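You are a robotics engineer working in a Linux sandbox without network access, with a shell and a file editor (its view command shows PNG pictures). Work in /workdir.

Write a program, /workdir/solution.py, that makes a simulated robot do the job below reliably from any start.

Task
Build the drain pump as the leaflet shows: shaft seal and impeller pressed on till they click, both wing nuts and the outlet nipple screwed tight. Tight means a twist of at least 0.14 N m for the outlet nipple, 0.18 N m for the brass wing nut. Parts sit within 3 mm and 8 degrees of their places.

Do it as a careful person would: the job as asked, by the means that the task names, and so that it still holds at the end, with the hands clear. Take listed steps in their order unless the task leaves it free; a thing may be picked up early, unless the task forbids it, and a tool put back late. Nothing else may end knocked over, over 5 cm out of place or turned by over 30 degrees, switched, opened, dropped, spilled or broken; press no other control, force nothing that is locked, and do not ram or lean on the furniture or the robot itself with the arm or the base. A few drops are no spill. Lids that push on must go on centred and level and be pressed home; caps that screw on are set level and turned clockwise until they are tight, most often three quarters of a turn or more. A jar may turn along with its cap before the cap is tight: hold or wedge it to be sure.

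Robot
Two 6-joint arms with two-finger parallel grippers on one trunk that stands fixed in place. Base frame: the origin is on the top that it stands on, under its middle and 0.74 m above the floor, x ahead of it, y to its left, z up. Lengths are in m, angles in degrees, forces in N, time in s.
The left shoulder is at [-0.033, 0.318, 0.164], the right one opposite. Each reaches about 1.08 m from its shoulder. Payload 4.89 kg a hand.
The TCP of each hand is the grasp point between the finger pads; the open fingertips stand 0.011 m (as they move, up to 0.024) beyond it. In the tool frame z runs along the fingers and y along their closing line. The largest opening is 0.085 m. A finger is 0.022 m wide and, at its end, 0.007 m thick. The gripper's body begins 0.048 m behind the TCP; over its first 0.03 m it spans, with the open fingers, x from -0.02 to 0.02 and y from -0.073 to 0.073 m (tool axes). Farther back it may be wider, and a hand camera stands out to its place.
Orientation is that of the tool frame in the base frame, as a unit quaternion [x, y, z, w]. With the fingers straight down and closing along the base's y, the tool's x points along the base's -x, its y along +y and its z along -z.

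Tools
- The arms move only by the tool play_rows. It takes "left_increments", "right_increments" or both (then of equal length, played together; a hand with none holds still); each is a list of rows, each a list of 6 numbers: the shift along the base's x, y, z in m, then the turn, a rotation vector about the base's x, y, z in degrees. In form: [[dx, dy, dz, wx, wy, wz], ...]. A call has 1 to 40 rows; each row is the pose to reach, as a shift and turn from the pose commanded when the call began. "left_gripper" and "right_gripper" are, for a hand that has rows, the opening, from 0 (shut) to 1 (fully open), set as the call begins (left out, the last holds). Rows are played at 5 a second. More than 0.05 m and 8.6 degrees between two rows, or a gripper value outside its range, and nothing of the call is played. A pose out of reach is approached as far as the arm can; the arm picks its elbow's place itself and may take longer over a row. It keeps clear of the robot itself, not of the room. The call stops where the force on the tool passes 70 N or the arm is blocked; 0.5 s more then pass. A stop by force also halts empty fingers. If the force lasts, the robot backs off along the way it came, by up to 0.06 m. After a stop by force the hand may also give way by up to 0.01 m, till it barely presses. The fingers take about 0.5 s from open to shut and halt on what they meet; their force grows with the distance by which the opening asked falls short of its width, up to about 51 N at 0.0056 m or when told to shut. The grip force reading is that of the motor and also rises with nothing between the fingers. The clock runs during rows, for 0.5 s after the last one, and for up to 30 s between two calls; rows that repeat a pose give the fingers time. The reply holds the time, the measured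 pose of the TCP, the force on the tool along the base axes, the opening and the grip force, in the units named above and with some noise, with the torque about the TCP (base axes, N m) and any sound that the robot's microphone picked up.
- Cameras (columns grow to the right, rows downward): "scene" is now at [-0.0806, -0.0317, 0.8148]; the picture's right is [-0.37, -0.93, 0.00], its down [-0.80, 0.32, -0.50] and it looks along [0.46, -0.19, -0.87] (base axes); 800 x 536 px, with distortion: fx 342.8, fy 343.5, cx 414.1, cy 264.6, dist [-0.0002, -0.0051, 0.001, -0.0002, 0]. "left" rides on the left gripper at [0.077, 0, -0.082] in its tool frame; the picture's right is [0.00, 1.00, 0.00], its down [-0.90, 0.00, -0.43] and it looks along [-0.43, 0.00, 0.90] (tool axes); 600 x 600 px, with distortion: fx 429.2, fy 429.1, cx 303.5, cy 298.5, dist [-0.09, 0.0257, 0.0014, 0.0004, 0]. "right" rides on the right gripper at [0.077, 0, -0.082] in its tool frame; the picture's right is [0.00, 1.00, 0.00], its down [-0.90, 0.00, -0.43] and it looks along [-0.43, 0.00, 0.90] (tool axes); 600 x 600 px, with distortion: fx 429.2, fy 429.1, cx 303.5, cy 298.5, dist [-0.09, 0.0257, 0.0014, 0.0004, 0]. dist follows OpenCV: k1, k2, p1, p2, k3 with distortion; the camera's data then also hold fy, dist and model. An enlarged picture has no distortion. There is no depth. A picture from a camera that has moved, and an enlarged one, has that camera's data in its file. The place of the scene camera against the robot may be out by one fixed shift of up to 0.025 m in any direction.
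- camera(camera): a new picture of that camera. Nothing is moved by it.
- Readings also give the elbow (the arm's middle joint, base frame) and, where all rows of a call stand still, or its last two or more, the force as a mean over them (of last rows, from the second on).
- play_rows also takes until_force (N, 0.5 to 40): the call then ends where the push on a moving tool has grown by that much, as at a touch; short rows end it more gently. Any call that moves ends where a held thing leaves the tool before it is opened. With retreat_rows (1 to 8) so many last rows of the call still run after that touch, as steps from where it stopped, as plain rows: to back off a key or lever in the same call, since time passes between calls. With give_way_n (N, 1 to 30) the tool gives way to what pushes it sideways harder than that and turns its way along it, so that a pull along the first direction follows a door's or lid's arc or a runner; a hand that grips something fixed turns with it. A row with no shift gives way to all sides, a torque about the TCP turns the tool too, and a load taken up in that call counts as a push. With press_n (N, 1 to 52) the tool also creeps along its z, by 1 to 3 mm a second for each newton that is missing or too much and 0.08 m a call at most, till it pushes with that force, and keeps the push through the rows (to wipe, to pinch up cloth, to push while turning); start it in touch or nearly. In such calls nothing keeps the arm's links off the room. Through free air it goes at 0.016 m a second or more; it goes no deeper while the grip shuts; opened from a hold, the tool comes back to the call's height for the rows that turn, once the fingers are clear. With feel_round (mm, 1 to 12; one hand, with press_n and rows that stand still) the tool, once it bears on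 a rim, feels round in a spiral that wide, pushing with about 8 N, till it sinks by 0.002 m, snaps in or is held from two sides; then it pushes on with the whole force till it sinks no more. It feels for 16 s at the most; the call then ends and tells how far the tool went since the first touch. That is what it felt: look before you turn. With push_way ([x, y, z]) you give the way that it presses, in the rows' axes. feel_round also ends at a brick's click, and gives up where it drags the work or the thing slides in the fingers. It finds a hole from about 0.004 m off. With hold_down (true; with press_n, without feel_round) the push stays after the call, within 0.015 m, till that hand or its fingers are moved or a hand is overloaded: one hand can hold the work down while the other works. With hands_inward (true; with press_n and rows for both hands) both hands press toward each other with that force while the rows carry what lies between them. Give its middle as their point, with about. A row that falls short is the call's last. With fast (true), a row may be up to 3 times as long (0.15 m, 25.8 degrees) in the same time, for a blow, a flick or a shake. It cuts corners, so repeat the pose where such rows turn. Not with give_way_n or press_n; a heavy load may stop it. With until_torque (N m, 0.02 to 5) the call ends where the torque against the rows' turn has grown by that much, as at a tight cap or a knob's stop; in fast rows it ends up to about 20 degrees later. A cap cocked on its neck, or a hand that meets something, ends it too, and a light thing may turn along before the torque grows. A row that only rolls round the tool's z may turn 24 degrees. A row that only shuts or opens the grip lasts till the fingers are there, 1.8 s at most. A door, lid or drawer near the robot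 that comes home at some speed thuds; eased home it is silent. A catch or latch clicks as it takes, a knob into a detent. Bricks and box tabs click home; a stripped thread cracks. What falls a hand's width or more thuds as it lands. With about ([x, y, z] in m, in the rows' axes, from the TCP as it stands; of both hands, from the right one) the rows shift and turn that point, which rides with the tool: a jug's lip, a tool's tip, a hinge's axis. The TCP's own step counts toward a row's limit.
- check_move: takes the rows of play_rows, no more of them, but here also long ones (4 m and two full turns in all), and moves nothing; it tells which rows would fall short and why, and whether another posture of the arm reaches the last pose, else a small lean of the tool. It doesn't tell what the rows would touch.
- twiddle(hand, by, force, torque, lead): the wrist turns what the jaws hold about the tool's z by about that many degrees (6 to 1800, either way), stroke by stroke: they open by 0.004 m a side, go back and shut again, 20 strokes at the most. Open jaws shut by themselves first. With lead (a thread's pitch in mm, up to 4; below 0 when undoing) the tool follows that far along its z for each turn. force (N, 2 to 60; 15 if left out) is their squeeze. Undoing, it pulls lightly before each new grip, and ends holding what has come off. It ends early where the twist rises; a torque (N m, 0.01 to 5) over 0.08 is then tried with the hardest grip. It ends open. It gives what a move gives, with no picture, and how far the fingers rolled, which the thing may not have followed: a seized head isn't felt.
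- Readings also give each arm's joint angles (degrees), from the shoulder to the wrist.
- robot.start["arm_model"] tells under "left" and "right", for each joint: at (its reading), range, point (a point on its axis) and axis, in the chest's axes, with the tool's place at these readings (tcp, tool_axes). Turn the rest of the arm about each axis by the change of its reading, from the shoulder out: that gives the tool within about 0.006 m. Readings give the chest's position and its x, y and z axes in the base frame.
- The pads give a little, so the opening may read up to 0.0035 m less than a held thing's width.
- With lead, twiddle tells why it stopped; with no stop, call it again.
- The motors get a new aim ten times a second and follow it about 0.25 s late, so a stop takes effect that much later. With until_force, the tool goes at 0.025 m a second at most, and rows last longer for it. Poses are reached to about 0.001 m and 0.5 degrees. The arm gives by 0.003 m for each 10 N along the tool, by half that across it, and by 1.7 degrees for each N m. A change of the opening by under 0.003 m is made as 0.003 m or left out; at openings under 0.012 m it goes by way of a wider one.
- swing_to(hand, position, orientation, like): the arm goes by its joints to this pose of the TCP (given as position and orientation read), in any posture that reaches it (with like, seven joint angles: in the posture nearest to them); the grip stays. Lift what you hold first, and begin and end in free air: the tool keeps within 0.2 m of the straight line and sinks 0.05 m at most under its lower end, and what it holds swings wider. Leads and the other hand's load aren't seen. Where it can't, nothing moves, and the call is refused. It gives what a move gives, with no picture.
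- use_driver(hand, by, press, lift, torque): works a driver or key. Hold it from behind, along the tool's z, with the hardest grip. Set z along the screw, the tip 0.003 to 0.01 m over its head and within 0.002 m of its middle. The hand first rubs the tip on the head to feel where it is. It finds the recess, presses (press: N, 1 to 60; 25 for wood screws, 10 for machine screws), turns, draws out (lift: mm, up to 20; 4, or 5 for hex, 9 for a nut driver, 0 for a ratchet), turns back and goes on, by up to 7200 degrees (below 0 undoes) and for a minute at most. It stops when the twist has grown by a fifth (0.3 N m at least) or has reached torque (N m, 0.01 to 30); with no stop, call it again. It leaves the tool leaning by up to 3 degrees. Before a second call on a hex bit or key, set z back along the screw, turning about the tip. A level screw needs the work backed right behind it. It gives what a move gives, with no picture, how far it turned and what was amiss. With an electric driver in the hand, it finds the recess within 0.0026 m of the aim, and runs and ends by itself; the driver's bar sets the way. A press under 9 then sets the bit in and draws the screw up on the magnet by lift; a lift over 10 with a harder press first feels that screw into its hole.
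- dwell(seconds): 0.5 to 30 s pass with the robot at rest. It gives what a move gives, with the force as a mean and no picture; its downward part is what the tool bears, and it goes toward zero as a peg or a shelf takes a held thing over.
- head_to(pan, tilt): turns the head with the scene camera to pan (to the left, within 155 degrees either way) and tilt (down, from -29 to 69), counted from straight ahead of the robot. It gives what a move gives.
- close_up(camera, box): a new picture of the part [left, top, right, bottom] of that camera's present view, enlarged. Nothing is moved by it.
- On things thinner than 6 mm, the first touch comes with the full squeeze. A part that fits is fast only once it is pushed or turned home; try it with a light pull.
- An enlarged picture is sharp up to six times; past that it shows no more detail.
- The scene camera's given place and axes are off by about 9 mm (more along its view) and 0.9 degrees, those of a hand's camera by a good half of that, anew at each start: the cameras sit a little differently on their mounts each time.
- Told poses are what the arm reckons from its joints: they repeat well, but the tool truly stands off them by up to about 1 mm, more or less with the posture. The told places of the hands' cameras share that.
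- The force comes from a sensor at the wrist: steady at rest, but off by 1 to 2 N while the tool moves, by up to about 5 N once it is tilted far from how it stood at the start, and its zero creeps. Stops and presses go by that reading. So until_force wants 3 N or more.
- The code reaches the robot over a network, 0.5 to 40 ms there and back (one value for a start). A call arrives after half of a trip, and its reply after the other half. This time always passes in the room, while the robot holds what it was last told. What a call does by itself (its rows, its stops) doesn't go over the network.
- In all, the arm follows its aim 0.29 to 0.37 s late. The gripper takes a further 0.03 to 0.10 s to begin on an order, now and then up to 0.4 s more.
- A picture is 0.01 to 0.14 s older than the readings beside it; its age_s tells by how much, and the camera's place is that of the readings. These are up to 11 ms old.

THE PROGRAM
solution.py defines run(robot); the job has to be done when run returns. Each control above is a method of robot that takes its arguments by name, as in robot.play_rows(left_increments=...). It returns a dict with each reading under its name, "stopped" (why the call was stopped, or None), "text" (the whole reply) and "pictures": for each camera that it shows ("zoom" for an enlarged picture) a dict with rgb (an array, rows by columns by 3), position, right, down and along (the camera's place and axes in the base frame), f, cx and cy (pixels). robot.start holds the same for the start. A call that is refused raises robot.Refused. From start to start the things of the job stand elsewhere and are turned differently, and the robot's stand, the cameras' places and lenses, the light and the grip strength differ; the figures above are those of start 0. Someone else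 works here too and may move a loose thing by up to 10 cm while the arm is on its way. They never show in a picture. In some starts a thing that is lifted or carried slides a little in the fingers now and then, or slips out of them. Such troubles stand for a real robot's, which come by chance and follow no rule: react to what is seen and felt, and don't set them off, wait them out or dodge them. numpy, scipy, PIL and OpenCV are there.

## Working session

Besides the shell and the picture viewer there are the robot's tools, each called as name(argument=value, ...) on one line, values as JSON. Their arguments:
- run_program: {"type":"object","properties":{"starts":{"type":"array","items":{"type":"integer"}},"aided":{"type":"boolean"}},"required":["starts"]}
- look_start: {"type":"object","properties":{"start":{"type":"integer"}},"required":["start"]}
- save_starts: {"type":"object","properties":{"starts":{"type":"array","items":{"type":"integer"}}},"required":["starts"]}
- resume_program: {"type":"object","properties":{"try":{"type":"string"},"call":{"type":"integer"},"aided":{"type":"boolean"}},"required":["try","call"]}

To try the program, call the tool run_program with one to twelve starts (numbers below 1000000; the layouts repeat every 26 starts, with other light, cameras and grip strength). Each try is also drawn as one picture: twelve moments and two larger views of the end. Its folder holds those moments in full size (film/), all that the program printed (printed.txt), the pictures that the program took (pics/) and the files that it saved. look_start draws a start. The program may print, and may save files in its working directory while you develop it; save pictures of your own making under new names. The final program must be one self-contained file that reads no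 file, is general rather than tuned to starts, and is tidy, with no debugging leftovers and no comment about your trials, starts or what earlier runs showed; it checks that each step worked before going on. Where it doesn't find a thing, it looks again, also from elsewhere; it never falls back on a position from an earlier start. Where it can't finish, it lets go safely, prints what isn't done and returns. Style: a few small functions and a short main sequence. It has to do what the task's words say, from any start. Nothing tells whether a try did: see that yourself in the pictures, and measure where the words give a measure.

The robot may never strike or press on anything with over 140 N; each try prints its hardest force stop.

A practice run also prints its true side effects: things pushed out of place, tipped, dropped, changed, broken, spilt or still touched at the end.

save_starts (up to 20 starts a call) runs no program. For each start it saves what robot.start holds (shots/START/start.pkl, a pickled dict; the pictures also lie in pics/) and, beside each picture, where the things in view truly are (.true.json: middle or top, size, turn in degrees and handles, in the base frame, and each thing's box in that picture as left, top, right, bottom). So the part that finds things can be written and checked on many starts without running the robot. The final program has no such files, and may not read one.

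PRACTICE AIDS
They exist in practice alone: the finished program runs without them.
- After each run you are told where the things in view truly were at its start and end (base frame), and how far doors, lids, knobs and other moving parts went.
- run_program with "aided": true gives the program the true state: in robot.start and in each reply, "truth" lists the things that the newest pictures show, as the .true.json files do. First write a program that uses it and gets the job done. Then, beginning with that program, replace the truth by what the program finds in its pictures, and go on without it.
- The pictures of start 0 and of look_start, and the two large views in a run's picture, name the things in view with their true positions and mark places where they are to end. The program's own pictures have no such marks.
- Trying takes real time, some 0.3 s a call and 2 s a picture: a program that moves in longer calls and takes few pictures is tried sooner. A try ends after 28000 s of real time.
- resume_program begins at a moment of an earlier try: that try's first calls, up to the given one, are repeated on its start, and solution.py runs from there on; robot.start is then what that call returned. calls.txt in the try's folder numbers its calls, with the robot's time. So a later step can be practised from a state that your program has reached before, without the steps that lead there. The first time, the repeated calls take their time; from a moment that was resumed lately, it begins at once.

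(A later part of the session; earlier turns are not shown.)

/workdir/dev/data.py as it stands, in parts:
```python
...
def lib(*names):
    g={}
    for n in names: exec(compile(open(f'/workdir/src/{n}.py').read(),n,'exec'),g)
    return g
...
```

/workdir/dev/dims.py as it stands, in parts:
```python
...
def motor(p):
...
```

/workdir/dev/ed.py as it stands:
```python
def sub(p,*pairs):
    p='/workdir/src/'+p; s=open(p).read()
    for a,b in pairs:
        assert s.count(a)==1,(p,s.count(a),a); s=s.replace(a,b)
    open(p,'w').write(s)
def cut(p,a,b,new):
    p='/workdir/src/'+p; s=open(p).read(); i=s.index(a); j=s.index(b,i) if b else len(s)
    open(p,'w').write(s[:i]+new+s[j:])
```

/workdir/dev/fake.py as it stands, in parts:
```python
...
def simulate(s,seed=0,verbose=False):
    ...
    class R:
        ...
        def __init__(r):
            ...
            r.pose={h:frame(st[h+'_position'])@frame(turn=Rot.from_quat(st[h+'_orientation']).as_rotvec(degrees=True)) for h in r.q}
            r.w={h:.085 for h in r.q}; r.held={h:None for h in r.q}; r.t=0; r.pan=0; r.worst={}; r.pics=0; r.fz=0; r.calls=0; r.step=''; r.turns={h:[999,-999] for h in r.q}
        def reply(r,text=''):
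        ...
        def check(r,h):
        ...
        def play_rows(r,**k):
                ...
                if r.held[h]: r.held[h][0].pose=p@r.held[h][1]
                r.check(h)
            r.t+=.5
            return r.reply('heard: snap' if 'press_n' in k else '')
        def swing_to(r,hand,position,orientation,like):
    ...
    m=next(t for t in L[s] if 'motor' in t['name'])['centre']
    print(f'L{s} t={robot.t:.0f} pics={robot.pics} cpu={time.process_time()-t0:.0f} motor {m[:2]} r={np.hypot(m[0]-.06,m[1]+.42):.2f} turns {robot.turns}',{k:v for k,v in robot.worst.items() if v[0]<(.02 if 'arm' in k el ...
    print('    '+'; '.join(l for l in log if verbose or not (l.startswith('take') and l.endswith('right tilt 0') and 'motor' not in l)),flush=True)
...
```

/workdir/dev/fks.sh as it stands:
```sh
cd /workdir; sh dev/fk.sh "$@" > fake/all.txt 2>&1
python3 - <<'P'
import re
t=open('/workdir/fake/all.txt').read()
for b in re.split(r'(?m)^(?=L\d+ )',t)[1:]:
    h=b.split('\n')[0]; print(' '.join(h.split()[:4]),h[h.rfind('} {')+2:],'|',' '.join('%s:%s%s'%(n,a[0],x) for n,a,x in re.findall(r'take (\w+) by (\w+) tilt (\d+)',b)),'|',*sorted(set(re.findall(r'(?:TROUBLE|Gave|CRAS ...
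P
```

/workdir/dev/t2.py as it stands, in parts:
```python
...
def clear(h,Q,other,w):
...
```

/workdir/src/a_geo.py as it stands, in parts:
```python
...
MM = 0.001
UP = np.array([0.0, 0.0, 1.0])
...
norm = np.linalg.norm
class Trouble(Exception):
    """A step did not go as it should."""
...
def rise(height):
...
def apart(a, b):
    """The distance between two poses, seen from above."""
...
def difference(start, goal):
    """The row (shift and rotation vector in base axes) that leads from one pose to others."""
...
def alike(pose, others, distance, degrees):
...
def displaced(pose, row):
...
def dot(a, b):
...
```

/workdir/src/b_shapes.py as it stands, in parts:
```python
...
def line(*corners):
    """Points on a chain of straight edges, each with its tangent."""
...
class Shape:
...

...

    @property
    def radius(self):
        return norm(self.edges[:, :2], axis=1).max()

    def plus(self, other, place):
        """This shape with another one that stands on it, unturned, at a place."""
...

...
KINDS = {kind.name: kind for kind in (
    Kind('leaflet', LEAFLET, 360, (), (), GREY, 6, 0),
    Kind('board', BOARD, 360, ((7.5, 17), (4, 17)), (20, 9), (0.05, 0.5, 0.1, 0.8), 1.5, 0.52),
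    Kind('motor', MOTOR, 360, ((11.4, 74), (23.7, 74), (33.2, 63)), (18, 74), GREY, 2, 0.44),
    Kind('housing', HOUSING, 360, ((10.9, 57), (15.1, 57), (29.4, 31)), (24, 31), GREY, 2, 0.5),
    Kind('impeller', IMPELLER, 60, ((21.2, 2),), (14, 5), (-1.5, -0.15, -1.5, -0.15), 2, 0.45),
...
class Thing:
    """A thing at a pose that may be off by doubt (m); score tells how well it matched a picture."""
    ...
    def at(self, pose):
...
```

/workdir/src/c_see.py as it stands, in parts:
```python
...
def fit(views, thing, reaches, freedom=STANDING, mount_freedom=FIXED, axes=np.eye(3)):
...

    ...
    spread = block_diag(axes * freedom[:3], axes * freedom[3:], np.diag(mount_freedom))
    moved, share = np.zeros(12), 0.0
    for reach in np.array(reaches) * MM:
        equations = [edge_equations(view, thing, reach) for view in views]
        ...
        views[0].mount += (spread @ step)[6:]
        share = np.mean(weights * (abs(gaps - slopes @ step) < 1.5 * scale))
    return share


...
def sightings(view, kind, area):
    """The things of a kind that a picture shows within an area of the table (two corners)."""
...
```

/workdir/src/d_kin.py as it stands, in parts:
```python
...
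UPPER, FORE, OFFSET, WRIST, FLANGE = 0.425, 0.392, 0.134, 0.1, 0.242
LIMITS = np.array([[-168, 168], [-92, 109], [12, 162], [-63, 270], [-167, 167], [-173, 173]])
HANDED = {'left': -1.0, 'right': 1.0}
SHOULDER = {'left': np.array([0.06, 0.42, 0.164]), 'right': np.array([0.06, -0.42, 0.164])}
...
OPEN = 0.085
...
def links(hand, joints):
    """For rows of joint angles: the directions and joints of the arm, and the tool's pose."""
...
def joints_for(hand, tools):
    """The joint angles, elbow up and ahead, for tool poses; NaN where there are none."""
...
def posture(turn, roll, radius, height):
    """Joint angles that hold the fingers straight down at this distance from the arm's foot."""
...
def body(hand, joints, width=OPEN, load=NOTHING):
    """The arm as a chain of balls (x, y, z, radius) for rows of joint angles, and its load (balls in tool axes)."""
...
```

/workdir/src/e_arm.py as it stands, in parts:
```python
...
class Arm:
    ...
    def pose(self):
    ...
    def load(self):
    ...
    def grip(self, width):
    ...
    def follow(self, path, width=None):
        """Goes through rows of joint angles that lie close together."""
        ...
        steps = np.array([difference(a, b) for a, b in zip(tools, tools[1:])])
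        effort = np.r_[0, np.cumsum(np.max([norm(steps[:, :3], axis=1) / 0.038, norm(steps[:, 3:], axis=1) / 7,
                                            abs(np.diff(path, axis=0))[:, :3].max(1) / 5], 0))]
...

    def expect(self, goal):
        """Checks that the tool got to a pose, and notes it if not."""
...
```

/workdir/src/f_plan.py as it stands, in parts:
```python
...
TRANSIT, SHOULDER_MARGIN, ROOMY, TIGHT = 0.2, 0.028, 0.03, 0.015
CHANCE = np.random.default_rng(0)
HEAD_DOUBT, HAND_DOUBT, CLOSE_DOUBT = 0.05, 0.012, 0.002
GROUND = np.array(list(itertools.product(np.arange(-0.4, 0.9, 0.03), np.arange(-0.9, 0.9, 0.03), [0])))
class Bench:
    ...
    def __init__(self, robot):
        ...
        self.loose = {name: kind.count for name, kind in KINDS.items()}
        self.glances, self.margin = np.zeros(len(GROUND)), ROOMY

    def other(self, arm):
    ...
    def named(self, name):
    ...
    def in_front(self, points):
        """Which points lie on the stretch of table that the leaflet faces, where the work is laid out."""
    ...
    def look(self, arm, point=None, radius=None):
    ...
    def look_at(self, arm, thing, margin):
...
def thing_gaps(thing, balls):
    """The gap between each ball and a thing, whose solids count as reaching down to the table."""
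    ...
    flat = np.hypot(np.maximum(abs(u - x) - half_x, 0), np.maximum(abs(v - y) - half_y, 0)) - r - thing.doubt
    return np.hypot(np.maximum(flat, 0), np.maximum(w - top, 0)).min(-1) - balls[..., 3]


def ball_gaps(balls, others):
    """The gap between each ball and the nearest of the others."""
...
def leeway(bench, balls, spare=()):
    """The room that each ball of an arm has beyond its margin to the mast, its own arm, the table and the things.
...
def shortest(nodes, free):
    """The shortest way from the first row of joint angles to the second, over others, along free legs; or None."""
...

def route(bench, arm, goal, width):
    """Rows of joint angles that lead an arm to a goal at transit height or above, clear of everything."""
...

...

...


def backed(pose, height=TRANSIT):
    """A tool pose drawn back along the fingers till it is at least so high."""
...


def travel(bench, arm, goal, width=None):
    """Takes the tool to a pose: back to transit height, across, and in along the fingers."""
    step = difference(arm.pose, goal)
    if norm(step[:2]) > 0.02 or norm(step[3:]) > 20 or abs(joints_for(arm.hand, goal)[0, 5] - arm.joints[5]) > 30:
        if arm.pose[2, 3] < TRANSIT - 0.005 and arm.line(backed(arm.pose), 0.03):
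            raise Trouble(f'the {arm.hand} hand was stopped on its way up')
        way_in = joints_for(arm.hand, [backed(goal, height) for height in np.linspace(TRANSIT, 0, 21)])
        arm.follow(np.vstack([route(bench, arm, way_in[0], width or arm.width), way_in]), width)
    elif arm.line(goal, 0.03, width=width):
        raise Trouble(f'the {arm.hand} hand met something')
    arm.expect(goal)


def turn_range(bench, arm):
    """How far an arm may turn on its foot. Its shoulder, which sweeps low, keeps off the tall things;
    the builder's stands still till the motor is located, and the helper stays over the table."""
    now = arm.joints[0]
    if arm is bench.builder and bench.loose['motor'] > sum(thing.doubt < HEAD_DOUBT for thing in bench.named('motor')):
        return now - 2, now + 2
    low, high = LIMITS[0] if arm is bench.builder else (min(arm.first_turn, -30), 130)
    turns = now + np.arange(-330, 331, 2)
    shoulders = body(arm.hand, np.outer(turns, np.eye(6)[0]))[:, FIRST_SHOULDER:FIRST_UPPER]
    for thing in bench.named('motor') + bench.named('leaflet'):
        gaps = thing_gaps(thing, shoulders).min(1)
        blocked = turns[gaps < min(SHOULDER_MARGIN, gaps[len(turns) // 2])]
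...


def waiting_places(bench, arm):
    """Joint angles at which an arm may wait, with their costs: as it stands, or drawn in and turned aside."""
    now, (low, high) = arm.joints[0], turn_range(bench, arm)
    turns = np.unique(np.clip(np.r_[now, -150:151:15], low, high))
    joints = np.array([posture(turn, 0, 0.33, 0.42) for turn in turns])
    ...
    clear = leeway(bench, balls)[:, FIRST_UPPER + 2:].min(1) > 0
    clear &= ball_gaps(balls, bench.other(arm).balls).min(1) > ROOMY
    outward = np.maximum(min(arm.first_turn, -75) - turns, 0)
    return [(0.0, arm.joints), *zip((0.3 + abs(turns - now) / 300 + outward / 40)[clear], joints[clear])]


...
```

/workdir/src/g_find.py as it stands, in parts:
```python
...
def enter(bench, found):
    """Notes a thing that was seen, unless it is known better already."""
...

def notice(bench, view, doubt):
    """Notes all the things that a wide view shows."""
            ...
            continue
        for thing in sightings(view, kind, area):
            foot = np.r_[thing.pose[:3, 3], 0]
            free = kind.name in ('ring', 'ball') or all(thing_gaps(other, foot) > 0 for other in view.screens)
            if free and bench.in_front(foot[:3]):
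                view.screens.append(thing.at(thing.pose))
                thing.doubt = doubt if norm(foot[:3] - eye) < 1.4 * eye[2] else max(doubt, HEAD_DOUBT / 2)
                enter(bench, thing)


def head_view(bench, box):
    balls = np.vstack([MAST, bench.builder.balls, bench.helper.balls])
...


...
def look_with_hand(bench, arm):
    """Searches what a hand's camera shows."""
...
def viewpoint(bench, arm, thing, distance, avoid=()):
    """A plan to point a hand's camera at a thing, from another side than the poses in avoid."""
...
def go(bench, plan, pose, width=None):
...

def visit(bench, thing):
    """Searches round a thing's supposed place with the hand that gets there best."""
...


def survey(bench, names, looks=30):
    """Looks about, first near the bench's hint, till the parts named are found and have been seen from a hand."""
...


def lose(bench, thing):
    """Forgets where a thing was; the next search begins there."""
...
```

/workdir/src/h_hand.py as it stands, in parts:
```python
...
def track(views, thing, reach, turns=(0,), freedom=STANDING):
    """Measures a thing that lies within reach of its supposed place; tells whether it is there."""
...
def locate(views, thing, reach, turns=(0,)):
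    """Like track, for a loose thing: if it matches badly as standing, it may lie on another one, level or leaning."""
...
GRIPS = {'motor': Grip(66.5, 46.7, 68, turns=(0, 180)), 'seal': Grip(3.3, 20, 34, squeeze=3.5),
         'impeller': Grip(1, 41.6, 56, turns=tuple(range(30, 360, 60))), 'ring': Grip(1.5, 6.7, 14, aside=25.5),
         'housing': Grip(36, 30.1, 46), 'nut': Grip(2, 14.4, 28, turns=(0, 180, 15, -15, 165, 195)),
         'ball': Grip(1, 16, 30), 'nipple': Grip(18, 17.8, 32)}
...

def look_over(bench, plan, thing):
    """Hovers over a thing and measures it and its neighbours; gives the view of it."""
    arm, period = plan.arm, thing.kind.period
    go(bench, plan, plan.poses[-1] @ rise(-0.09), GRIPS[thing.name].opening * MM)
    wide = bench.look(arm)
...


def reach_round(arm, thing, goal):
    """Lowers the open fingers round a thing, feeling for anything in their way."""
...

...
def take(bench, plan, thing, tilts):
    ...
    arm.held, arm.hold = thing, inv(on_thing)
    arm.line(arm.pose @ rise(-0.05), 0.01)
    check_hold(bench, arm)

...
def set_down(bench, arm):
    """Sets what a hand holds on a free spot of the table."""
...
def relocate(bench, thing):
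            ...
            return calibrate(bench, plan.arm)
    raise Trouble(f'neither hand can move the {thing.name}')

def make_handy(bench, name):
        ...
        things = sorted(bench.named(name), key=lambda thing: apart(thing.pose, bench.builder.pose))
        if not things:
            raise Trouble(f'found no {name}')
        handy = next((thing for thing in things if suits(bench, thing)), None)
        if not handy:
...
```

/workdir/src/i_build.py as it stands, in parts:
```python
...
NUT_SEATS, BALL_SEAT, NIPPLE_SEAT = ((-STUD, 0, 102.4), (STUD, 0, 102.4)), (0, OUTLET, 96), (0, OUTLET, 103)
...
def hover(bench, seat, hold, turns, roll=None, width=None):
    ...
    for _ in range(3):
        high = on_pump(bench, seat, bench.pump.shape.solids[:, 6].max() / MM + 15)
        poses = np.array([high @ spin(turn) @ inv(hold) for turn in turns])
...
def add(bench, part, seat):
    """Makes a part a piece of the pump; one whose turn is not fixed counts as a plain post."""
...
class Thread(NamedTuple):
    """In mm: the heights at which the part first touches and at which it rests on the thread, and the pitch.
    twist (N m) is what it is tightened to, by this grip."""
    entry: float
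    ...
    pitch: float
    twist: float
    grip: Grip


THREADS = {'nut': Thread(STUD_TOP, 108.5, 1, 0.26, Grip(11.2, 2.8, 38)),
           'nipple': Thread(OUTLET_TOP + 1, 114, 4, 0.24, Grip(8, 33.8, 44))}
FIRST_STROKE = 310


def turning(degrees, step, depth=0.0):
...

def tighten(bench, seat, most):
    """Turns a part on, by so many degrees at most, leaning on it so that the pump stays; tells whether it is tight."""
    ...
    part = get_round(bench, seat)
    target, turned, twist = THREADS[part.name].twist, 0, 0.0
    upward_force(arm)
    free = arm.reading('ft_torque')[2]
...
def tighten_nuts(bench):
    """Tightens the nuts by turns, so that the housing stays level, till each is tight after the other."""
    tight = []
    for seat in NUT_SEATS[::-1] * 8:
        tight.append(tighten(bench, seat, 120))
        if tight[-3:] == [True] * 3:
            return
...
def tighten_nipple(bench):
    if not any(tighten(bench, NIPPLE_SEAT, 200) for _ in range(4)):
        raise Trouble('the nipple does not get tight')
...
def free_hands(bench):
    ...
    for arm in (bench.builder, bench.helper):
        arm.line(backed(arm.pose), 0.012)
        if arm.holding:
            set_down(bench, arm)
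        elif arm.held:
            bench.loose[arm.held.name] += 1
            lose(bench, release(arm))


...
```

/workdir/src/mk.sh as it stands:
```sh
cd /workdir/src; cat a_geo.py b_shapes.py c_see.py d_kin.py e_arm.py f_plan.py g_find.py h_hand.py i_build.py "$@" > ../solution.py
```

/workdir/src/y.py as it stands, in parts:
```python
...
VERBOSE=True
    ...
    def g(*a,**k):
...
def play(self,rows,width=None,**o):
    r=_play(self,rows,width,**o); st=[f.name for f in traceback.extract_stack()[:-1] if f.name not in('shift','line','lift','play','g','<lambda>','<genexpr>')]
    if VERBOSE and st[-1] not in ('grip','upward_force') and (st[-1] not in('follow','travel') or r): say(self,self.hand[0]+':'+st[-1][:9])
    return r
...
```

```bash
cd /workdir; cat > /tmp/e1.py <<'P'
import sys; sys.path.insert(0,'dev')
from ed import *
sub('b_shapes.py',("""    def plus(self, other, place):""","""    @property
    def height(self):
        return self.solids[:, 6].max()

    def plus(self, other, place):"""))
for f in ('h_hand.py','i_build.py'):
    p='/workdir/src/'+f; s=open(p).read(); s=s.replace('shape.solids[:, 6].max()','shape.height'); open(p,'w').write(s)
sub('c_see.py',("""        share = np.mean(weights * (abs(gaps - slopes @ step) < 1.5 * scale))
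    return share""","""        hits = weights * (abs(gaps - slopes @ step) < 1.5 * scale)
    by_view = np.split(hits, np.cumsum([len(e[0]) for e in equations]))
    return np.prod([part.mean() ** (len(part) / len(hits)) for part in by_view if len(part)])"""),
("    moved, share = np.zeros(12), 0.0\n","    moved = np.zeros(12)\n"))
sub('e_arm.py',("""        effort = np.r_[0, np.cumsum(np.max([norm(steps[:, :3], axis=1) / 0.038,""","""        stride = 0.022 if self.held else 0.038
        effort = np.r_[0, np.cumsum(np.max([norm(steps[:, :3], axis=1) / stride,"""))
cut('f_plan.py','def route(','def backed(','''def clearance(bench, arm, joints, width):
    """For rows of joint angles: the leeway of each ball, also to the other arm, and the wrist's to the arm's foot."""
    balls = body(arm.hand, joints, width, arm.load)
    gaps = np.minimum(leeway(bench, balls), ball_gaps(balls, bench.other(arm).balls) - ROOMY)
    side, _, link, _, wrist, _ = links(arm.hand, joints)
    ahead = HANDED[arm.hand] * dot(wrist + WRIST * link - SHOULDER[arm.hand], np.cross(side, UP))
    return np.c_[gaps, ahead - 0.125]


def route(bench, arm, start, goal, width):
    """Rows of joint angles from a start to a goal, at transit height or above (with a load, little above), all clear."""
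    def room(joints, ceiling):
        heights = links(arm.hand, joints)[-1][:, 2, 3]
        return np.c_[clearance(bench, arm, joints, width), heights - TRANSIT + 0.01, ceiling - heights]

    ends = links(arm.hand, [start, goal])[-1]
    raised = joints_for(arm.hand, [rise(up) @ end for end in ends for up in (0.07, 0.15, 0.23)])
    places = (0.27, 0.3), (0.3, 0.42), (0.38, 0.25), (0.45, 0.42), (0.55, 0.3), (0.65, 0.42), (0.28, 0.21), (0.5, 0.21)
    upright_ones = [posture(turn, roll, *place) for turn in (start[0], goal[0]) for roll in (start[5], goal[5])
                    for place in places]
    tiers = [(0, 0.02, 0.29), (12, 0.015, 0.29), (0, 0.02, 9), (12, 0.015, 9), (12, 0.005, 9), (30, 0, 9)]
    for count, spare, ceiling in tiers[0 if arm.held else 2:]:
        at_ends = room([start, goal], ceiling).min(0)
        least = np.minimum(at_ends - 4 * MM, spare).clip(np.minimum(at_ends, 0)) - MM
        scattered = np.repeat([start, goal], count, 0) + CHANCE.normal(0, (12, 15, 15, 20, 15, 25), (2 * count, 6))
        nodes = np.vstack([start, goal, raised, upright_ones, np.clip(scattered, *LIMITS.T)])
        path = shortest(nodes[(room(nodes, ceiling) > least).all(1)], lambda joints: room(joints, ceiling) > least)
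        if path is not None:
            return path
    arm.missed.append(ends[1])
    raise Trouble(f'the {arm.hand} arm has no free way')


def kept_low(bench, arm, path):
    """A loaded arm's path, let down along the fingers as far as there is room, also over things not yet found."""
    tools, depths, free = links(arm.hand, path)[-1], np.zeros(len(path)), np.ones(len(path), bool)
    unfound = [KINDS[name].shape.height for name, count in bench.loose.items() if len(bench.named(name)) < count]
    lowest = np.min(tools[:, 2, :3] @ arm.load[:, :3].T, 1) + tools[:, 2, 3]
    least = np.minimum(clearance(bench, arm, path, arm.width) - 4 * MM, 0.01)
    for level in np.arange(0.018 + max([0.007, *unfound]), lowest.max(), 0.012)[::-1]:
        deeper = np.maximum(lowest - level, 0) / -tools[:, 2, 2]
        joints = joints_for(arm.hand, tools @ [rise(depth) for depth in deeper])
        free &= (clearance(bench, arm, joints, arm.width) > least).all(1)
        depths[free] = deeper[free]
    index = np.arange(len(path))
    depths = (depths + 0.014 * np.maximum(abs(index - index[:, None]) - 1, 0)).min(1)
    return joints_for(arm.hand, tools @ [rise(depth) for depth in depths])


''')
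cut('f_plan.py','def travel(','def turn_range(','''def travel(bench, arm, goal, width=None):
    """Takes the tool to a pose: back along the fingers, across, and in along the fingers."""
    def straight(a, b):
        return joints_for(arm.hand, [displaced(a, part * difference(a, b)) for part in np.linspace(0, 1, 21)])

    step = difference(arm.pose, goal)
    if norm(step[:2]) < 0.02 and norm(step[3:]) < 20 and not abs(joints_for(arm.hand, goal)[0, 5] - arm.joints[5]) > 30:
        if arm.line(goal, 0.03, width=width):
            raise Trouble(f'the {arm.hand} hand met something')
        return arm.expect(goal)
    way_out = straight(arm.pose, backed(arm.pose))
    if not (arm.held and abs(way_out - arm.joints).max() < 90):
        if arm.pose[2, 3] < TRANSIT - 0.005 and arm.line(backed(arm.pose), 0.03):
            raise Trouble(f'the {arm.hand} hand was stopped on its way up')
        way_out = [arm.joints]
    path = route(bench, arm, way_out[-1], joints_for(arm.hand, backed(goal))[0], width or arm.width)
    path = kept_low(bench, arm, path) if arm.held else path
    first, last = links(arm.hand, path[[0, -1]])[-1]
    way_out = straight(arm.pose, first) if len(way_out) > 1 else way_out
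    arm.follow(np.vstack([way_out, path, straight(last, goal)]), width)
    arm.expect(goal)


''')
sub('f_plan.py',("np.maximum(w - top, 0)).min(-1)","np.maximum(w - top + 2 * MM, 0)).min(-1)"),
("""    return [(0.0, arm.joints), *zip((0.3 + abs(turns - now) / 300 + outward / 40)[clear], joints[clear])]""",
"""    cut_off = [ball_gaps(body(arm.hand, np.linspace(arm.joints, place, 12)), others).min() < TIGHT for place in joints]
    missed = sum(alike(pose, links(arm.hand, joints)[-1], 0.05, 20) for pose in arm.missed)
    costs = 0.3 + abs(turns - now) / 300 + outward / 40 + 0.8 * np.array(cut_off) + 3 * missed
    return [(0.0, arm.joints), *zip(costs[clear], joints[clear])]"""),
("""    clear &= ball_gaps(balls, bench.other(arm).balls).min(1) > ROOMY
""","""    clear &= ball_gaps(balls, others).min(1) > ROOMY
"""),
("""    now, (low, high) = arm.joints[0], turn_range(bench, arm)
""","""    now, (low, high), others = arm.joints[0], turn_range(bench, arm), bench.other(arm).balls
"""))
sub('h_hand.py',("    arm.line(arm.pose @ rise(-0.05), 0.01)\n    check_hold","    arm.line(arm.pose @ rise(-0.025), 0.01)\n    check_hold"))
sub('i_build.py',("def tighten(bench, seat, most):","def tighten(bench, seat, most, target):"),
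("    target, turned, twist = THREADS[part.name].twist, 0, 0.0\n","    turned, twist = 0, 0.0\n"),
("""so that the housing stays level, till each is tight after the other.""","""so that the housing stays level: till one is snug, then till both are tight."""),
("""        tight.append(tighten(bench, seat, 120))
        if tight[-3:] == [True] * 3:""","""        tight.append(tighten(bench, seat, 120, NUT_TWIST if any(tight) else SNUG_TWIST))
        if sum(tight) > 2 and all(tight[-2:]):"""),
("tighten(bench, NIPPLE_SEAT, 200)","tighten(bench, NIPPLE_SEAT, 200, NIPPLE_TWIST)"),
("""and the pitch.
    twist (N m) is what it is tightened to, by this grip.""","""and the pitch.
    grip is how it is held to be turned."""),("    twist: float\n",""),("108.5, 1, 0.26,","108.5, 1,"),("114, 4, 0.24,","114, 4,"),
("FIRST_STROKE = 310\n","FIRST_STROKE = 310\nSNUG_TWIST, NUT_TWIST, NIPPLE_TWIST = 0.13, 0.26, 0.24\n"),
("""        arm.line(backed(arm.pose), 0.012)
        if arm.holding:
            set_down(bench, arm)
        elif arm.held:
""","""        if arm.holding:
            set_down(bench, arm)
        arm.line(backed(arm.pose), 0.012)
        if arm.held:
"""))
P
python3 /tmp/e1.py; cat dev/fk.sh; grep -n "def lib" -A8 dev/data.py
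```

```text
cd /workdir; export OMP_NUM_THREADS=1 OPENBLAS_NUM_THREADS=1
echo ${@:-$(seq 0 25)} | tr ' ' '\n' | xargs -P2 -I{} sh -c 'timeout 280 python3 dev/fake.py {} > fake/{}.txt 2>&1'
for s in ${@:-$(seq 0 25)}; do cat fake/$s.txt; done
4:def lib(*names):
5-    g={}
6-    for n in names: exec(compile(open(f'/workdir/src/{n}.py').read(),n,'exec'),g)
7-    return g
8-def undist(p):
9-    if 'dist' not in p: return p
10-    K=np.array([[p['f'],0,p['cx']],[0,p['fy'],p['cy']],[0,0,1]]); K2=K.copy(); K2[1,1]=p['f']
11-    q=dict(p); q['rgb']=cv2.undistort(p['rgb'],K,np.array(p['dist']),None,K2); return q
12-SURV={int(f.split('start')[1].split('/')[0]):f for f in glob.glob('/workdir/runs/00[89]_start*/survey.pkl')}
```

```bash
cd /workdir; cat > /tmp/e2.py <<'P'
import sys; sys.path.insert(0,'dev')
from ed import *
cut('f_plan.py','def travel(','def turn_range(','''def go_straight(arm, goal, width=None):
    if (width or not alike(arm.pose, goal, 2 * MM, 1)) and arm.line(goal, 0.025, width=width):
        raise Trouble(f'the {arm.hand} hand met something')


def travel(bench, arm, goal, width=None):
    """Takes the tool to a pose: back along the fingers, across, and in along the fingers."""
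    step = difference(arm.pose, goal)
    if norm(step[:2]) < 0.02 and norm(step[3:]) < 20 and not abs(joints_for(arm.hand, goal)[0, 5] - arm.joints[5]) > 30:
        go_straight(arm, goal, width)
        return arm.expect(goal)
    start, end = joints_for(arm.hand, [backed(arm.pose), backed(goal)])
    if not arm.held or np.isnan(start).any():
        go_straight(arm, backed(arm.pose))
        start = arm.joints
    path = route(bench, arm, start, end, width or arm.width)
    path = kept_low(bench, arm, path) if arm.held else path
    first, last = links(arm.hand, path[[0, -1]])[-1]
    if arm.held:
        go_straight(arm, first)
    way_in = joints_for(arm.hand, [displaced(last, part * difference(last, goal)) for part in np.linspace(0, 1, 21)])
    arm.follow(np.vstack([path, way_in]), width)
    arm.expect(goal)


''')
sub('f_plan.py',("""    return joints_for(arm.hand, tools @ [rise(depth) for depth in depths])
""","""    joints = joints_for(arm.hand, tools @ [rise(depth) for depth in depths])
    return np.where(np.isnan(joints), path, joints)
"""))
p='/workdir/dev/fake.py'; s=open(p).read()
s=s.replace("                r.check(h)\n","                r.check(h)\n                if r.held[h] and not r.held[h][0].mounted and g['apart'](p,next(t for t in T if t.name=='motor').pose)>(-1 if r.held[h][0].name=='motor' else .12): r.hs.append(r.held[h][0].pose[2,3])\n")
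s=s.replace("r.calls=0;","r.calls=0; r.hs=[];")
s=s.replace("""print(f'L{s} t={robot.t:.0f} pics={robot.pics} cpu""","""print(f'L{s} t={robot.t:.0f} h={np.percentile(robot.hs or [0],[50,90,100]).round(2).tolist()}'.replace(', ','/')+f' cpu""")
open(p,'w').write(s)
P
python3 /tmp/e2.py; time sh dev/fks.sh
```

```text
L0 t=575 h=[0.03/0.07/0.1] cpu=10 {} | seal:r12 impeller:r35 | 
L1 t=556 h=[0.04/0.04/0.09] cpu=9 {} | impeller:r24 nipple:r12 | 
L2 t=716 h=[0.03/0.04/0.13] cpu=21 {} | seal:r24 impeller:r12 nut:r12 ball:r35 nipple:r35 | 
L3 t=642 h=[0.04/0.16/0.19] cpu=19 {} | motor:r0 seal:r12 impeller:r12 | 
L4 t=676 h=[0.02/0.1/0.16] cpu=11 {'right-arm': (0.016, "start_thread('nut',)", 324)} | impeller:r12 ring:r12 housing:r12 nut:r24 nipple:l12 | 
L5 t=628 h=[0.04/0.1/0.16] cpu=13 {} | motor:r0 seal:r12 impeller:r24 ring:r12 | 
L6 t=520 h=[0.03/0.07/0.16] cpu=8 {} | impeller:r12 | 
L7 t=503 h=[0.04/0.07/0.13] cpu=7 {} |  | 
L8 t=796 h=[0.07/0.13/0.18] cpu=21 {} | motor:l0 seal:r35 | 
L9 t=540 h=[0.03/0.06/0.1] cpu=8 {} | impeller:r12 ball:r12 | 
L10 t=699 h=[0.03/0.08/0.17] cpu=13 {'right-arm': (0.016, "start_thread('nut',)", 378)} | ring:r24 housing:l12 nut:r35 nut:r45 ball:r12 nipple:r12 | 
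L11 t=714 h=[0.03/0.06/0.13] cpu=15 {} | motor:l0 seal:r35 impeller:r12 ring:l0 nut:r35 ball:r35 | 
L12 t=596 h=[0.03/0.04/0.08] cpu=11 {} | motor:l0 ball:r24 | 
L13 t=629 h=[0.03/0.06/0.11] cpu=12 {} | nut:l0 ball:l0 nipple:r35 | 
L14 t=570 h=[0.03/0.04/0.1] cpu=10 {} | impeller:r12 ball:r24 | 
L15 t=604 h=[0.04/0.05/0.19] cpu=10 {} | seal:r35 nut:r12 nipple:r24 | 
L16 t=614 h=[0.03/0.05/0.17] cpu=12 {} | seal:r12 impeller:l12 nut:r12 | 
L17 t=633 h=[0.04/0.14/0.29] cpu=14 {} | motor:l0 impeller:r24 | 
L18 t=607 h=[0.03/0.12/0.17] cpu=16 {} | motor:r12 impeller:r12 | 
L19 t=672 h=[0.03/0.12/0.19] cpu=16 {} | motor:l0 impeller:r24 nut:r12 ball:r24 | 
L20 t=562 h=[0.03/0.05/0.16] cpu=10 {} | impeller:r12 nut:r24 | 
L21 t=651 h=[0.03/0.1/0.18] cpu=16 {} | motor:l0 seal:r12 impeller:r24 | 
L22 t=570 h=[0.04/0.06/0.12] cpu=10 {} | seal:r12 impeller:r24 | 
L23 t=563 h=[0.03/0.05/0.1] cpu=10 {} | seal:r12 impeller:r35 | 
L24 t=544 h=[0.03/0.05/0.11] cpu=9 {} | seal:r24 nut:r12 | 
L25 t=637 h=[0.04/0.06/0.15] cpu=12 {} | motor:l12 seal:r12 impeller:r35 ball:r12 | 
real	2m51.393s
user	5m25.471s
sys	0m5.884s
```

```bash
cd /workdir; cat > /tmp/kl.py <<'P'
import sys; sys.path.insert(0,'/workdir/dev')
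import fake, numpy as np
from data import lib as lib0
def lib(*n):
    g=lib0(*n); kl=g['kept_low']
    def w(bench,arm,path):
        o=kl(bench,arm,path); T=g['links'](arm.hand,o)[-1]; h=(T@arm.hold)[:,2,3]
        if h[:-8].max(initial=0)>.1 or arm.held.name=='motor':
            i=h[:-8].argmax() if len(h)>8 else 0; j=g['joints_for'](arm.hand,T[i]@g['rise'](.03)); c=g['clearance'](bench,arm,j,arm.width)[0]; c0=g['clearance'](bench,arm,path[i:i+1],arm.width)[0]
            bad=np.nonzero(~(c>np.minimum(c0-.004,.01)))[0]
            B=g['body'](arm.hand,j,arm.width,arm.load)[0]; bad=bad[bad<len(B)]
            near={t.name+str(t.doubt):round(g['thing_gaps'](t,B[bad]).min(),3) for t in bench.things if len(bad) and g['thing_gaps'](t,B[bad]).min()<.03}
            print('  ',arm.hand,arm.held.name,len(h),'h',(h[::max(len(h)//12,1)]*100).round().astype(int),'at',T[i,:2,3].round(2),'bad',bad[:6],near,'unf',[n for n,c in bench.loose.items() if len(bench.named(n))<c])
        return o
    g['kept_low']=w; return g
fake.lib=lib
for s in map(int,sys.argv[1:]): fake.simulate(s)
P
(python3 /tmp/kl.py 3 5 17 8 | cut -c1-220 | grep -v "^    cal\|^    find") & (python3 /tmp/kl.py 18 19 21 4 > /tmp/o2); wait; cut -c1-220 /tmp/o2 | grep -v "^    cal\|^    find"
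```

```text
   right motor 107 h [ 2  3  3  3  3  3  7 13 19 19 19 15  6  3] at [ 0.29 -0.11] bad [108 109 110] {'leaflet0.012': np.float64(0.01)} unf []
   right seal 82 h [ 3  3  4  8 10 10  9  6  3 12 15  9 13 13] at [ 0.09 -0.01] bad [58 60 62 64 69] {} unf []
   right impeller 52 h [ 2  3  6  8 12 14 16 17 17 14 10 13 13] at [0.19 0.03] bad [55 57 59 61 63 69] {'leaflet0.012': np.float64(0.004)} unf []
   right ring 33 h [ 4  4  4  4  7 11 13 14 16 17 17 15 12 14 14 13 12] at [0.17 0.04] bad [65 71 77 83] {'leaflet0.012': np.float64(0.006)} unf []
   right housing 103 h [ 3  3  5  4  7 13 17 16 12 12 16 12 13] at [ 0.32 -0.15] bad [121 122] {'leaflet0.012': np.float64(0.007)} unf []
   right nut 77 h [ 2  3  3  3  3  7 15 17 17 18  9 15 15] at [0.19 0.03] bad [53] {'leaflet0.012': np.float64(-0.003)} unf []
   right nut 90 h [ 3  3  3  3  3  3  5  5  3  6 15 13 12] at [ 0.08 -0.  ] bad [58 60 62 64 67] {} unf []
   right ball 33 h [ 2  2  2  3  3  5  7  7  7 10 13 14 14 14 14 13 13] at [0.13 0.13] bad [58 59 60 61 62 63] {'motor0.002': np.float64(-0.006)} unf []
   right nipple 106 h [ 3  3  5  7  7  5  4  3  3  4 16 14 14 14] at [ 0.05 -0.02] bad [51 60 64 65 66 67] {} unf []
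L3 t=642 h=[0.04/0.16/0.19] cpu=20 motor [0.257, -0.524] r=0.22 turns {'left': [30, 120], 'right': [-95, 72]} {}
   right motor 77 h [ 3  6  6  3  3  4  7  9  7 14 14  8  4] at [ 0.14 -0.03] bad [100 101] {} unf ['board']
   right impeller 42 h [ 4  4  4  4  8 12 15 13  9  6 10 12 13 13] at [ 0.28 -0.08] bad [55] {'leaflet0.012': np.float64(0.013)} unf ['board']
   right housing 101 h [ 4  4  4 11 13 14 11  4  4  6 11  9 14] at [ 0.4  -0.22] bad [121 122] {'leaflet0.012': np.float64(0.012)} unf ['board']
   right nut 78 h [ 4  4  6  4  6  6  6  7  4  4  4 11 15] at [0.23 0.08] bad [62] {'motor0.002': np.float64(0.007)} unf ['board']
   right nut 78 h [ 4  4  4  5  7 11 11  7  6  4  7  5 12] at [ 0.35 -0.16] bad [54] {'leaflet0.012': np.float64(0.006)} unf ['board']
   right ball 26 h [ 3  4  6  9 11 11 10  9 11 14 14 14 14] at [0.25 0.07] bad [61] {'motor0.002': np.float64(0.009)} unf ['board']
   right nipple 70 h [ 4  4  5  6  7  7  4  4  4  7  7 11 14 15] at [0.17 0.1 ] bad [61 62 63 64 65 68] {'motor0.002': np.float64(0.0)} unf ['board']
L5 t=628 h=[0.04/0.1/0.16] cpu=14 motor [0.297, -0.376] r=0.24 turns {'left': [38, 105], 'right': [-51, 64]} {}
   left motor 74 h [ 3  4  4  4  7 16 23 28 28 19  8  4  4] at [0.25 0.05] bad [97] {'leaflet0.012': np.float64(0.0)} unf ['board']
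   right seal 35 h [ 4  4  4  4  4  4  4  7  9 12 12 12  9  9 11 12 12 11] at [0.22 0.02] bad [55] {'leaflet0.012': np.float64(0.005)} unf ['board']
   right impeller 32 h [ 4  4  4  4  4  7 10 12 12 12  9 10 12 14 14 13] at [0.22 0.01] bad [55 57] {'leaflet0.012': np.float64(0.005)} unf ['board']
   right ring 32 h [ 4  7 11 14 17 17 15 12  9  6  6  9 11 12 12 12] at [ 0.09 -0.04] bad [53] {} unf ['board']
   right housing 98 h [ 4  7 13 13 13  7  4  4  9 16 14  9 14] at [ 0.07 -0.05] bad [ 64  75 124 125 126 127] {} unf ['board']
   right nut 112 h [ 4  4  4  4  4  4  4 11 15 15  7  4 13] at [0.23 0.01] bad [53] {'leaflet0.012': np.float64(0.001)} unf ['board']
   right ball 48 h [ 3  3  5  8  9  8  3  3  7 13 14 14] at [0.17 0.16] bad [58 59 60 61 62 63] {'motor0.002': np.float64(-0.006)} unf ['board']
   right nipple 104 h [ 4  4 12 16 13  7  4  4  4  8 12  9 15] at [ 0.52 -0.24] bad [54 65 66 67 74] {'leaflet0.012': np.float64(0.01)} unf ['board']
L17 t=633 h=[0.04/0.14/0.29] cpu=15 motor [0.256, -0.409] r=0.20 turns {'left': [35, 130], 'right': [-53, 105]} {}
   left motor 50 h [ 7  8  7  7  7  7 10 15 15 10  7  7  8] at [0.2  0.03] bad [104] {'leaflet0.012': np.float64(0.007)} unf ['housing']
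   right impeller 56 h [ 8  8  8  8  8  8  8  8 11 15 18 17 13 14] at [0.27 0.03] bad [64 72 73 74 83 84] {'leaflet0.012': np.float64(0.01)} unf ['housing']
   right ring 24 h [ 7  8  8  8  8  8 10 12 14 14 13 12] at [0.18 0.12] bad [] {} unf ['housing']
   right housing 121 h [ 2  3  3  4  3  3  3  5 11 11  5 12 13] at [0.11 0.07] bad [117 118] {} unf []
   right nut 96 h [ 2  3  3  3  3  4 10 12 10  5 10 13] at [0.08 0.14] bad [59 61 63 64 66 67] {'motor0.002': np.float64(-0.005)} unf []
   right nut 93 h [ 2  3  3  3  6  3  3  8 12 15 16 14  7 14] at [0.25 0.02] bad [53] {'leaflet0.012': np.float64(0.004)} unf []
   right nipple 66 h [ 2  3  3  5 10 13 13 16 15 12  7  7 13 13] at [ 0.34 -0.05] bad [65 66 67 74] {'leaflet0.012': np.float64(0.012)} unf []
L8 t=796 h=[0.07/0.13/0.18] cpu=24 motor [0.173, -0.295] r=0.17 turns {'left': [0, 120], 'right': [-61, 120]} {}
   right motor 67 h [ 2  2  2  3  4  4  4 12 14 14 13  5  3  2] at [0.13 0.  ] bad [98] {} unf []
   right seal 73 h [ 3  4  3  5  8  9  7  4  4  3  7 12 11] at [0.19 0.08] bad [] {} unf []
   right impeller 46 h [ 3  3  3  3  6 10 13 13 10  6  5  9 12 13 13 11] at [0.19 0.08] bad [59 61 63 64 74] {'motor0.002': np.float64(0.003)} unf []
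   right housing 102 h [ 2  3  3  3  4  4  7 13 13  5  5  9 14] at [0.19 0.08] bad [66] {'motor0.002': np.float64(0.006)} unf []
   right nut 85 h [ 3  3  3  3  7 12 12  5  4  3 10 15 13] at [0.23 0.11] bad [58 62 63 67] {'motor0.002': np.float64(0.004)} unf []
   right nipple 83 h [ 3  3  3  5 11 13 17 17 14  9  4  4  8 14] at [ 0.4  -0.14] bad [70 71 72 79 80] {'leaflet0.012': np.float64(0.008)} unf []
L18 t=607 h=[0.03/0.12/0.17] cpu=16 motor [0.227, -0.313] r=0.20 turns {'left': [42, 105], 'right': [-35, 64]} {}
   left motor 58 h [2 3 3 3 3 3 3 3 3 3 3 3 3 2 2] at [ 0.11 -0.09] bad [ 97  98  99 106 107 108] {'ring0.012': np.float64(0.0), 'board0.012': np.float64(0.0)} unf []
   right seal 32 h [ 2  3  3  3  3  3  3  3  3  4  6  9 11 12 12 11] at [0.25 0.03] bad [] {} unf []
   right impeller 30 h [ 2  3  3  3  3  6  8 11 12 13 13 10 12 12 12] at [ 0.28 -0.02] bad [54] {'leaflet0.012': np.float64(0.004)} unf []
   right ring 20 h [ 4  4  4  4  5  6  8  9 11 12 13 13 13 13 13 13 13 13 13 12] at [0.22 0.04] bad [65 71 77 83] {'motor0.002': np.float64(0.001)} unf []
   right housing 100 h [ 3  3  4  7 10 11  7  4  4  4 12 12 14] at [0.19 0.05] bad [ 68  69 121] {'motor0.002': np.float64(0.001)} unf []
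   right nut 78 h [ 2  3  3  6  9  9  5  4  4  7  6 13 15] at [0.2 0.1] bad [62 63 64 68 72 79] {'motor0.002': np.float64(0.005)} unf []
   right nut 57 h [ 2  3  3  3  3  3  3  6 10 15 17 13 13 13 13] at [ 0.32 -0.06] bad [54] {'leaflet0.012': np.float64(0.006)} unf []
   right ball 75 h [ 2  2  2  2  2  3  9 14 15 11 14  9 13] at [ 0.32 -0.07] bad [54 56 62] {'leaflet0.012': np.float64(0.003)} unf []
   right nipple 87 h [ 2  3  5 13 17 19 18 12  4  8 10  9 14] at [ 0.47 -0.17] bad [66 67 74 75] {'leaflet0.012': np.float64(0.011)} unf []
L19 t=672 h=[0.03/0.12/0.19] cpu=15 motor [0.213, -0.339] r=0.17 turns {'left': [38, 105], 'right': [-42, 120]} {}
   left motor 73 h [2 2 2 2 2 3 3 3 3 3 3 2 2] at [ 0.12 -0.08] bad [ 99 104 105 106 107 108] {'ring0.012': np.float64(0.0), 'ball0.012': np.float64(0.025), 'board0.012': np.float64(0.0)} unf []
   right impeller 41 h [ 2  3  3  3  6 10 10 10 10  7  9 12 12 12] at [0.22 0.05] bad [] {} unf []
   right ring 28 h [ 4  4  4  4  4  3  5  8 11 13 13 13 14 13] at [0.26 0.05] bad [58 60 61] {'motor0.002': np.float64(0.004)} unf []
   right housing 89 h [ 2  7  5  4 11 16 16 13 11  4  4  9 14] at [ 0.45 -0.19] bad [66 67 68] {'leaflet0.012': np.float64(0.012)} unf []
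   right nut 81 h [ 2  4  3  3  3  3  7 15 18 17 15 11 13 14] at [ 0.33 -0.06] bad [54 56] {'leaflet0.012': np.float64(0.004)} unf []
   right nipple 104 h [ 3  3  3  3  3  3  3  3  3  4  4  5 12] at [0.17 0.04] bad [] {} unf []
L21 t=651 h=[0.03/0.1/0.18] cpu=15 motor [0.246, -0.392] r=0.19 turns {'left': [-15, 68], 'right': [-65, 157]} {}
   right seal 12 h [ 6  8  9 11 12 13 13 13 13 13 12 11] at [0.16 0.09] bad [] {} unf ['board']
   right impeller 20 h [ 4  4  4  4  4  5  6  8  9 11 12 13 13 13 13 13 13 13 12 11] at [ 0.2  -0.07] bad [58 60 70 80 81] {'motor0.002': np.float64(0.003)} unf ['board']
   right ring 29 h [ 4  4  6  9 12 15 16 16 16 13 12 13 13 11  8] at [ 0.08 -0.03] bad [65 66 67 72 73 78] {} unf ['board']
   right ring 12 h [ 7  9 10 12 13 13 13 13 13 13 13 13] at [0.14 0.07] bad [] {} unf ['board']
   right housing 43 h [ 6 11 13 11 13 13 13 13 13 13 10  5  5  5  4] at [0.1  0.07] bad [] {} unf ['board']
   right housing 33 h [ 4  4  4  4  4  4  5  8 11 12 13 13 13 13 13 13 13] at [ 0.21 -0.05] bad [71 72 73 74 75] {'motor0.002': np.float64(0.006)} unf ['board']
   right nut 36 h [ 4  4  5 10 12 12 15 15 15 15 15 13] at [ 0.23 -0.01] bad [58 59 60 61 62 63] {'motor0.002': np.float64(-0.006)} unf ['board']
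   right nut 12 h [16 16 16 16 15 13 12 11  9  8  7  5] at [0.06 0.2 ] bad [47 48 49 54] {} unf ['board']
   right nut 33 h [11 10  7  4  4  4  4  5  7 10 11 12 12 13 13 13 13] at [0.19 0.08] bad [59 61 63 64 67 68] {'motor0.002': np.float64(-0.002)} unf ['board']
   right ball 21 h [ 3  3  5  6  7  8 10 11 12 14 14 14 14 14 14 14 14 14 14 13 12] at [ 0.22 -0.04] bad [58 59 60 61 62 63] {'motor0.002': np.float64(-0.006)} unf ['board']
   right nipple 54 h [11 10  5  4  4  8 13 13 13 13 15 15 15 13] at [0.24 0.04] bad [61 64 65 69 70 71] {'motor0.002': np.float64(0.006)} unf ['board']
L4 t=676 h=[0.02/0.1/0.16] cpu=12 motor [0.216, 0.003] r=0.45 turns {'left': [-39, 35], 'right': [25, 78]} {'right-arm': (0.016, "start_thread('nut',)", 324)}
```

```bash
cd /workdir; cat > /tmp/e3.py <<'P'
import sys; sys.path.insert(0,'dev')
from ed import *
sub('f_plan.py',("        self.glances, self.margin = np.zeros(len(GROUND)), ROOMY\n","        self.glances, self.margin, self.mistaken = np.zeros(len(GROUND)), ROOMY, []\n"))
cut('g_find.py',"        for thing in sightings(view, kind, area):","def head_view(",'''        for thing in sightings(view, kind, area):
            if plausible(bench, view, thing):
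                view.screens.append(thing.at(thing.pose))
                thing.doubt = doubt if norm(thing.pose[:3, 3] - eye) < 1.4 * eye[2] else max(doubt, HEAD_DOUBT / 2)
                enter(bench, thing)


''')
sub('g_find.py',("def notice(bench, view, doubt):",'''def plausible(bench, view, thing):
    """Whether a sighting lies where the work is, inside no other thing, and is not one that has proved wrong."""
    spot = np.r_[thing.pose[:2, 3], 0.01, 0]
    known = [Thing(other.kind, other.pose) for other in bench.things if other.doubt <= HAND_DOUBT and other.name != thing.name]
    inside = thing.name not in ('ring', 'ball', 'board') and any(thing_gaps(other, spot) <= 0 for other in view.screens + known)
    wrong = any(other.name == thing.name and apart(other.pose, thing.pose) < 0.015 for other in bench.mistaken)
    return bench.in_front(spot[:3]) and not inside and not wrong


def notice(bench, view, doubt):'''))
cut('g_find.py',"def visit(","def survey(",'''def look_from(bench, thing, distances):
    """Points the hand camera that gets there best at a thing's supposed place; gives its arm, or None."""
    for distance in distances:
        plans = list(filter(None, (viewpoint(bench, arm, thing, distance) for arm in (bench.builder, bench.helper))))
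        if plans:
            plan = min(plans, key=lambda plan: plan.cost + (plan.arm is bench.helper))
            with contextlib.suppress(Trouble):
                go(bench, plan, plan.poses[-1], OPEN)
            return plan.arm
    return None


def visit(bench, thing):
    arm = look_from(bench, thing, (0.42, 0.33, 0.5))
    if arm:
        look_with_hand(bench, arm)


''')
cut('h_hand.py',"def look_over(","def reach_round(",'''def inspect(bench, arm, thing):
    """Measures a thing that a hand's camera is near; gives the view of it, or forgets it if it is not there."""
    view = bench.look_at(arm, thing, 0.025)
    if not locate([view], thing, 0.022, range(0, thing.kind.period or 1, 5)):
        bench.mistaken.append(thing)
        lose(bench, thing)
        raise Trouble(f'the {thing.name} was not where it had been seen')
    return view


def look_over(bench, plan, thing):
    """Hovers over a thing and measures it and its neighbours; gives the view of it."""
    go(bench, plan, plan.poses[-1] @ rise(-0.09), GRIPS[thing.name].opening * MM)
    wide = bench.look(plan.arm)
    for other in bench.things:
        if other.doubt > CLOSE_DOUBT and other.name not in ('leaflet', thing.name) and apart(other.pose, thing.pose) < 0.15:
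            track([wide], other, 0.015, (-5, 0, 5))
    return inspect(bench, plan.arm, thing)


''')
sub('h_hand.py',("""    arm, period = plan.arm, thing.kind.period
""","") if 0 else ("""    raise Trouble(f'neither hand can move the {thing.name}')""","""    arm = thing.doubt > CLOSE_DOUBT and look_from(bench, thing, (0.22, 0.3))
    if not arm:
        lose(bench, thing)
        raise Trouble(f'neither hand can move the {thing.name}')
    inspect(bench, arm, thing)"""),
("""        if not things:
            raise Trouble(f'found no {name}')""","""        if not things:
            bench.mistaken.clear()
            raise Trouble(f'found no {name}')"""))
P
python3 /tmp/e3.py; sed -n '/^def relocate/,/^def fetch/p' src/h_hand.py
```

```text
def relocate(bench, thing):
    """Carries a thing to where the builder can work on it, or else nearer to there."""
    tilts = TILTS[:3] if thing.name == 'motor' else TILTS
    for bench.margin in (ROOMY, TIGHT):
        plan = mover(bench, thing, tilts)
        if plan and plan.arm.calibrated:
            take(bench, plan, thing, tilts)
            return set_down(bench, plan.arm)
        if plan:
            bench.margin = ROOMY
            return calibrate(bench, plan.arm)
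    arm = thing.doubt > CLOSE_DOUBT and look_from(bench, thing, (0.22, 0.3))
    if not arm:
        lose(bench, thing)
        raise Trouble(f'neither hand can move the {thing.name}')
    inspect(bench, arm, thing)


def make_handy(bench, name):
    """Gives a thing of this name, standing where the builder can work on it."""
    for _ in range(6):
        bench.margin = ROOMY
        survey(bench, [name])
        things = sorted(bench.named(name), key=lambda thing: apart(thing.pose, bench.builder.pose))
        if not things:
            bench.mistaken.clear()
            raise Trouble(f'found no {name}')
        handy = next((thing for thing in things if suits(bench, thing)), None)
        if not handy:
            relocate(bench, things[0])
        elif bench.builder.calibrated:
            return handy
        else:
            calibrate(bench, bench.builder)
    raise Trouble(f'the {name} could not be brought within reach')


def fetch(bench, name):
```

```bash
cd /workdir; cat > /tmp/e4.py <<'P'
import sys; sys.path.insert(0,'dev')
from ed import *
sub('f_plan.py',("self.margin, self.mistaken = np.zeros(len(GROUND)), ROOMY, []","self.margin, self.mistaken, self.dropped = np.zeros(len(GROUND)), ROOMY, [], set()"))
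sub('g_find.py',("""    spot = np.r_[thing.pose[:2, 3], 0.01, 0]
    known = [Thing(other.kind, other.pose) for other in bench.things if other.doubt <= HAND_DOUBT and other.name != thing.name]
    inside = thing.name not in ('ring', 'ball', 'board') and any(thing_gaps(other, spot) <= 0 for other in view.screens + known)
""","""    spot = np.r_[thing.pose[:2, 3], 0.01 * (thing.name in bench.dropped), 0]
    motors = [Thing(motor.kind, motor.pose) for motor in bench.named('motor') if motor.doubt <= HAND_DOUBT]
    others = view.screens + (motors if thing.name in GRIPS and thing.name != 'motor' else [])
    inside = thing.name not in ('ring', 'ball') and any(thing_gaps(other, spot) <= 0 for other in others)
"""))
sub('h_hand.py',("bench.mistaken.append(thing)","bench.mistaken.append(thing.at(thing.pose))"))
sub('i_build.py',("""            bench.loose[arm.held.name] += 1
""","""            bench.loose[arm.held.name] += 1
            bench.dropped.add(arm.held.name)
"""))
sub('y.py',("if VERBOSE and st[-1] not in ('grip','upward_force') and (st[-1] not in('follow','travel') or r): say","if r or st[-1] not in ('grip','upward_force','follow','go_straight') or self.held and not self.holding: say"))
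P
python3 /tmp/e4.py; sh src/mk.sh x_dbg.py y.py; sh dev/fks.sh 15 4 21 10
```

```text
L15 t=604 h=[0.04/0.05/0.19] cpu=10 {} | seal:r35 nut:r12 nipple:r24 | 
L4 t=676 h=[0.02/0.1/0.16] cpu=13 {'right-arm': (0.016, "start_thread('nut',)", 324)} | impeller:r12 ring:r12 housing:r12 nut:r24 nipple:l12 | 
L21 t=651 h=[0.03/0.1/0.18] cpu=16 {} | motor:l0 seal:r12 impeller:r24 | 
L10 t=699 h=[0.03/0.08/0.17] cpu=14 {'right-arm': (0.016, "start_thread('nut',)", 378)} | ring:r24 housing:l12 nut:r35 nut:r45 ball:r12 nipple:r12 | 
```

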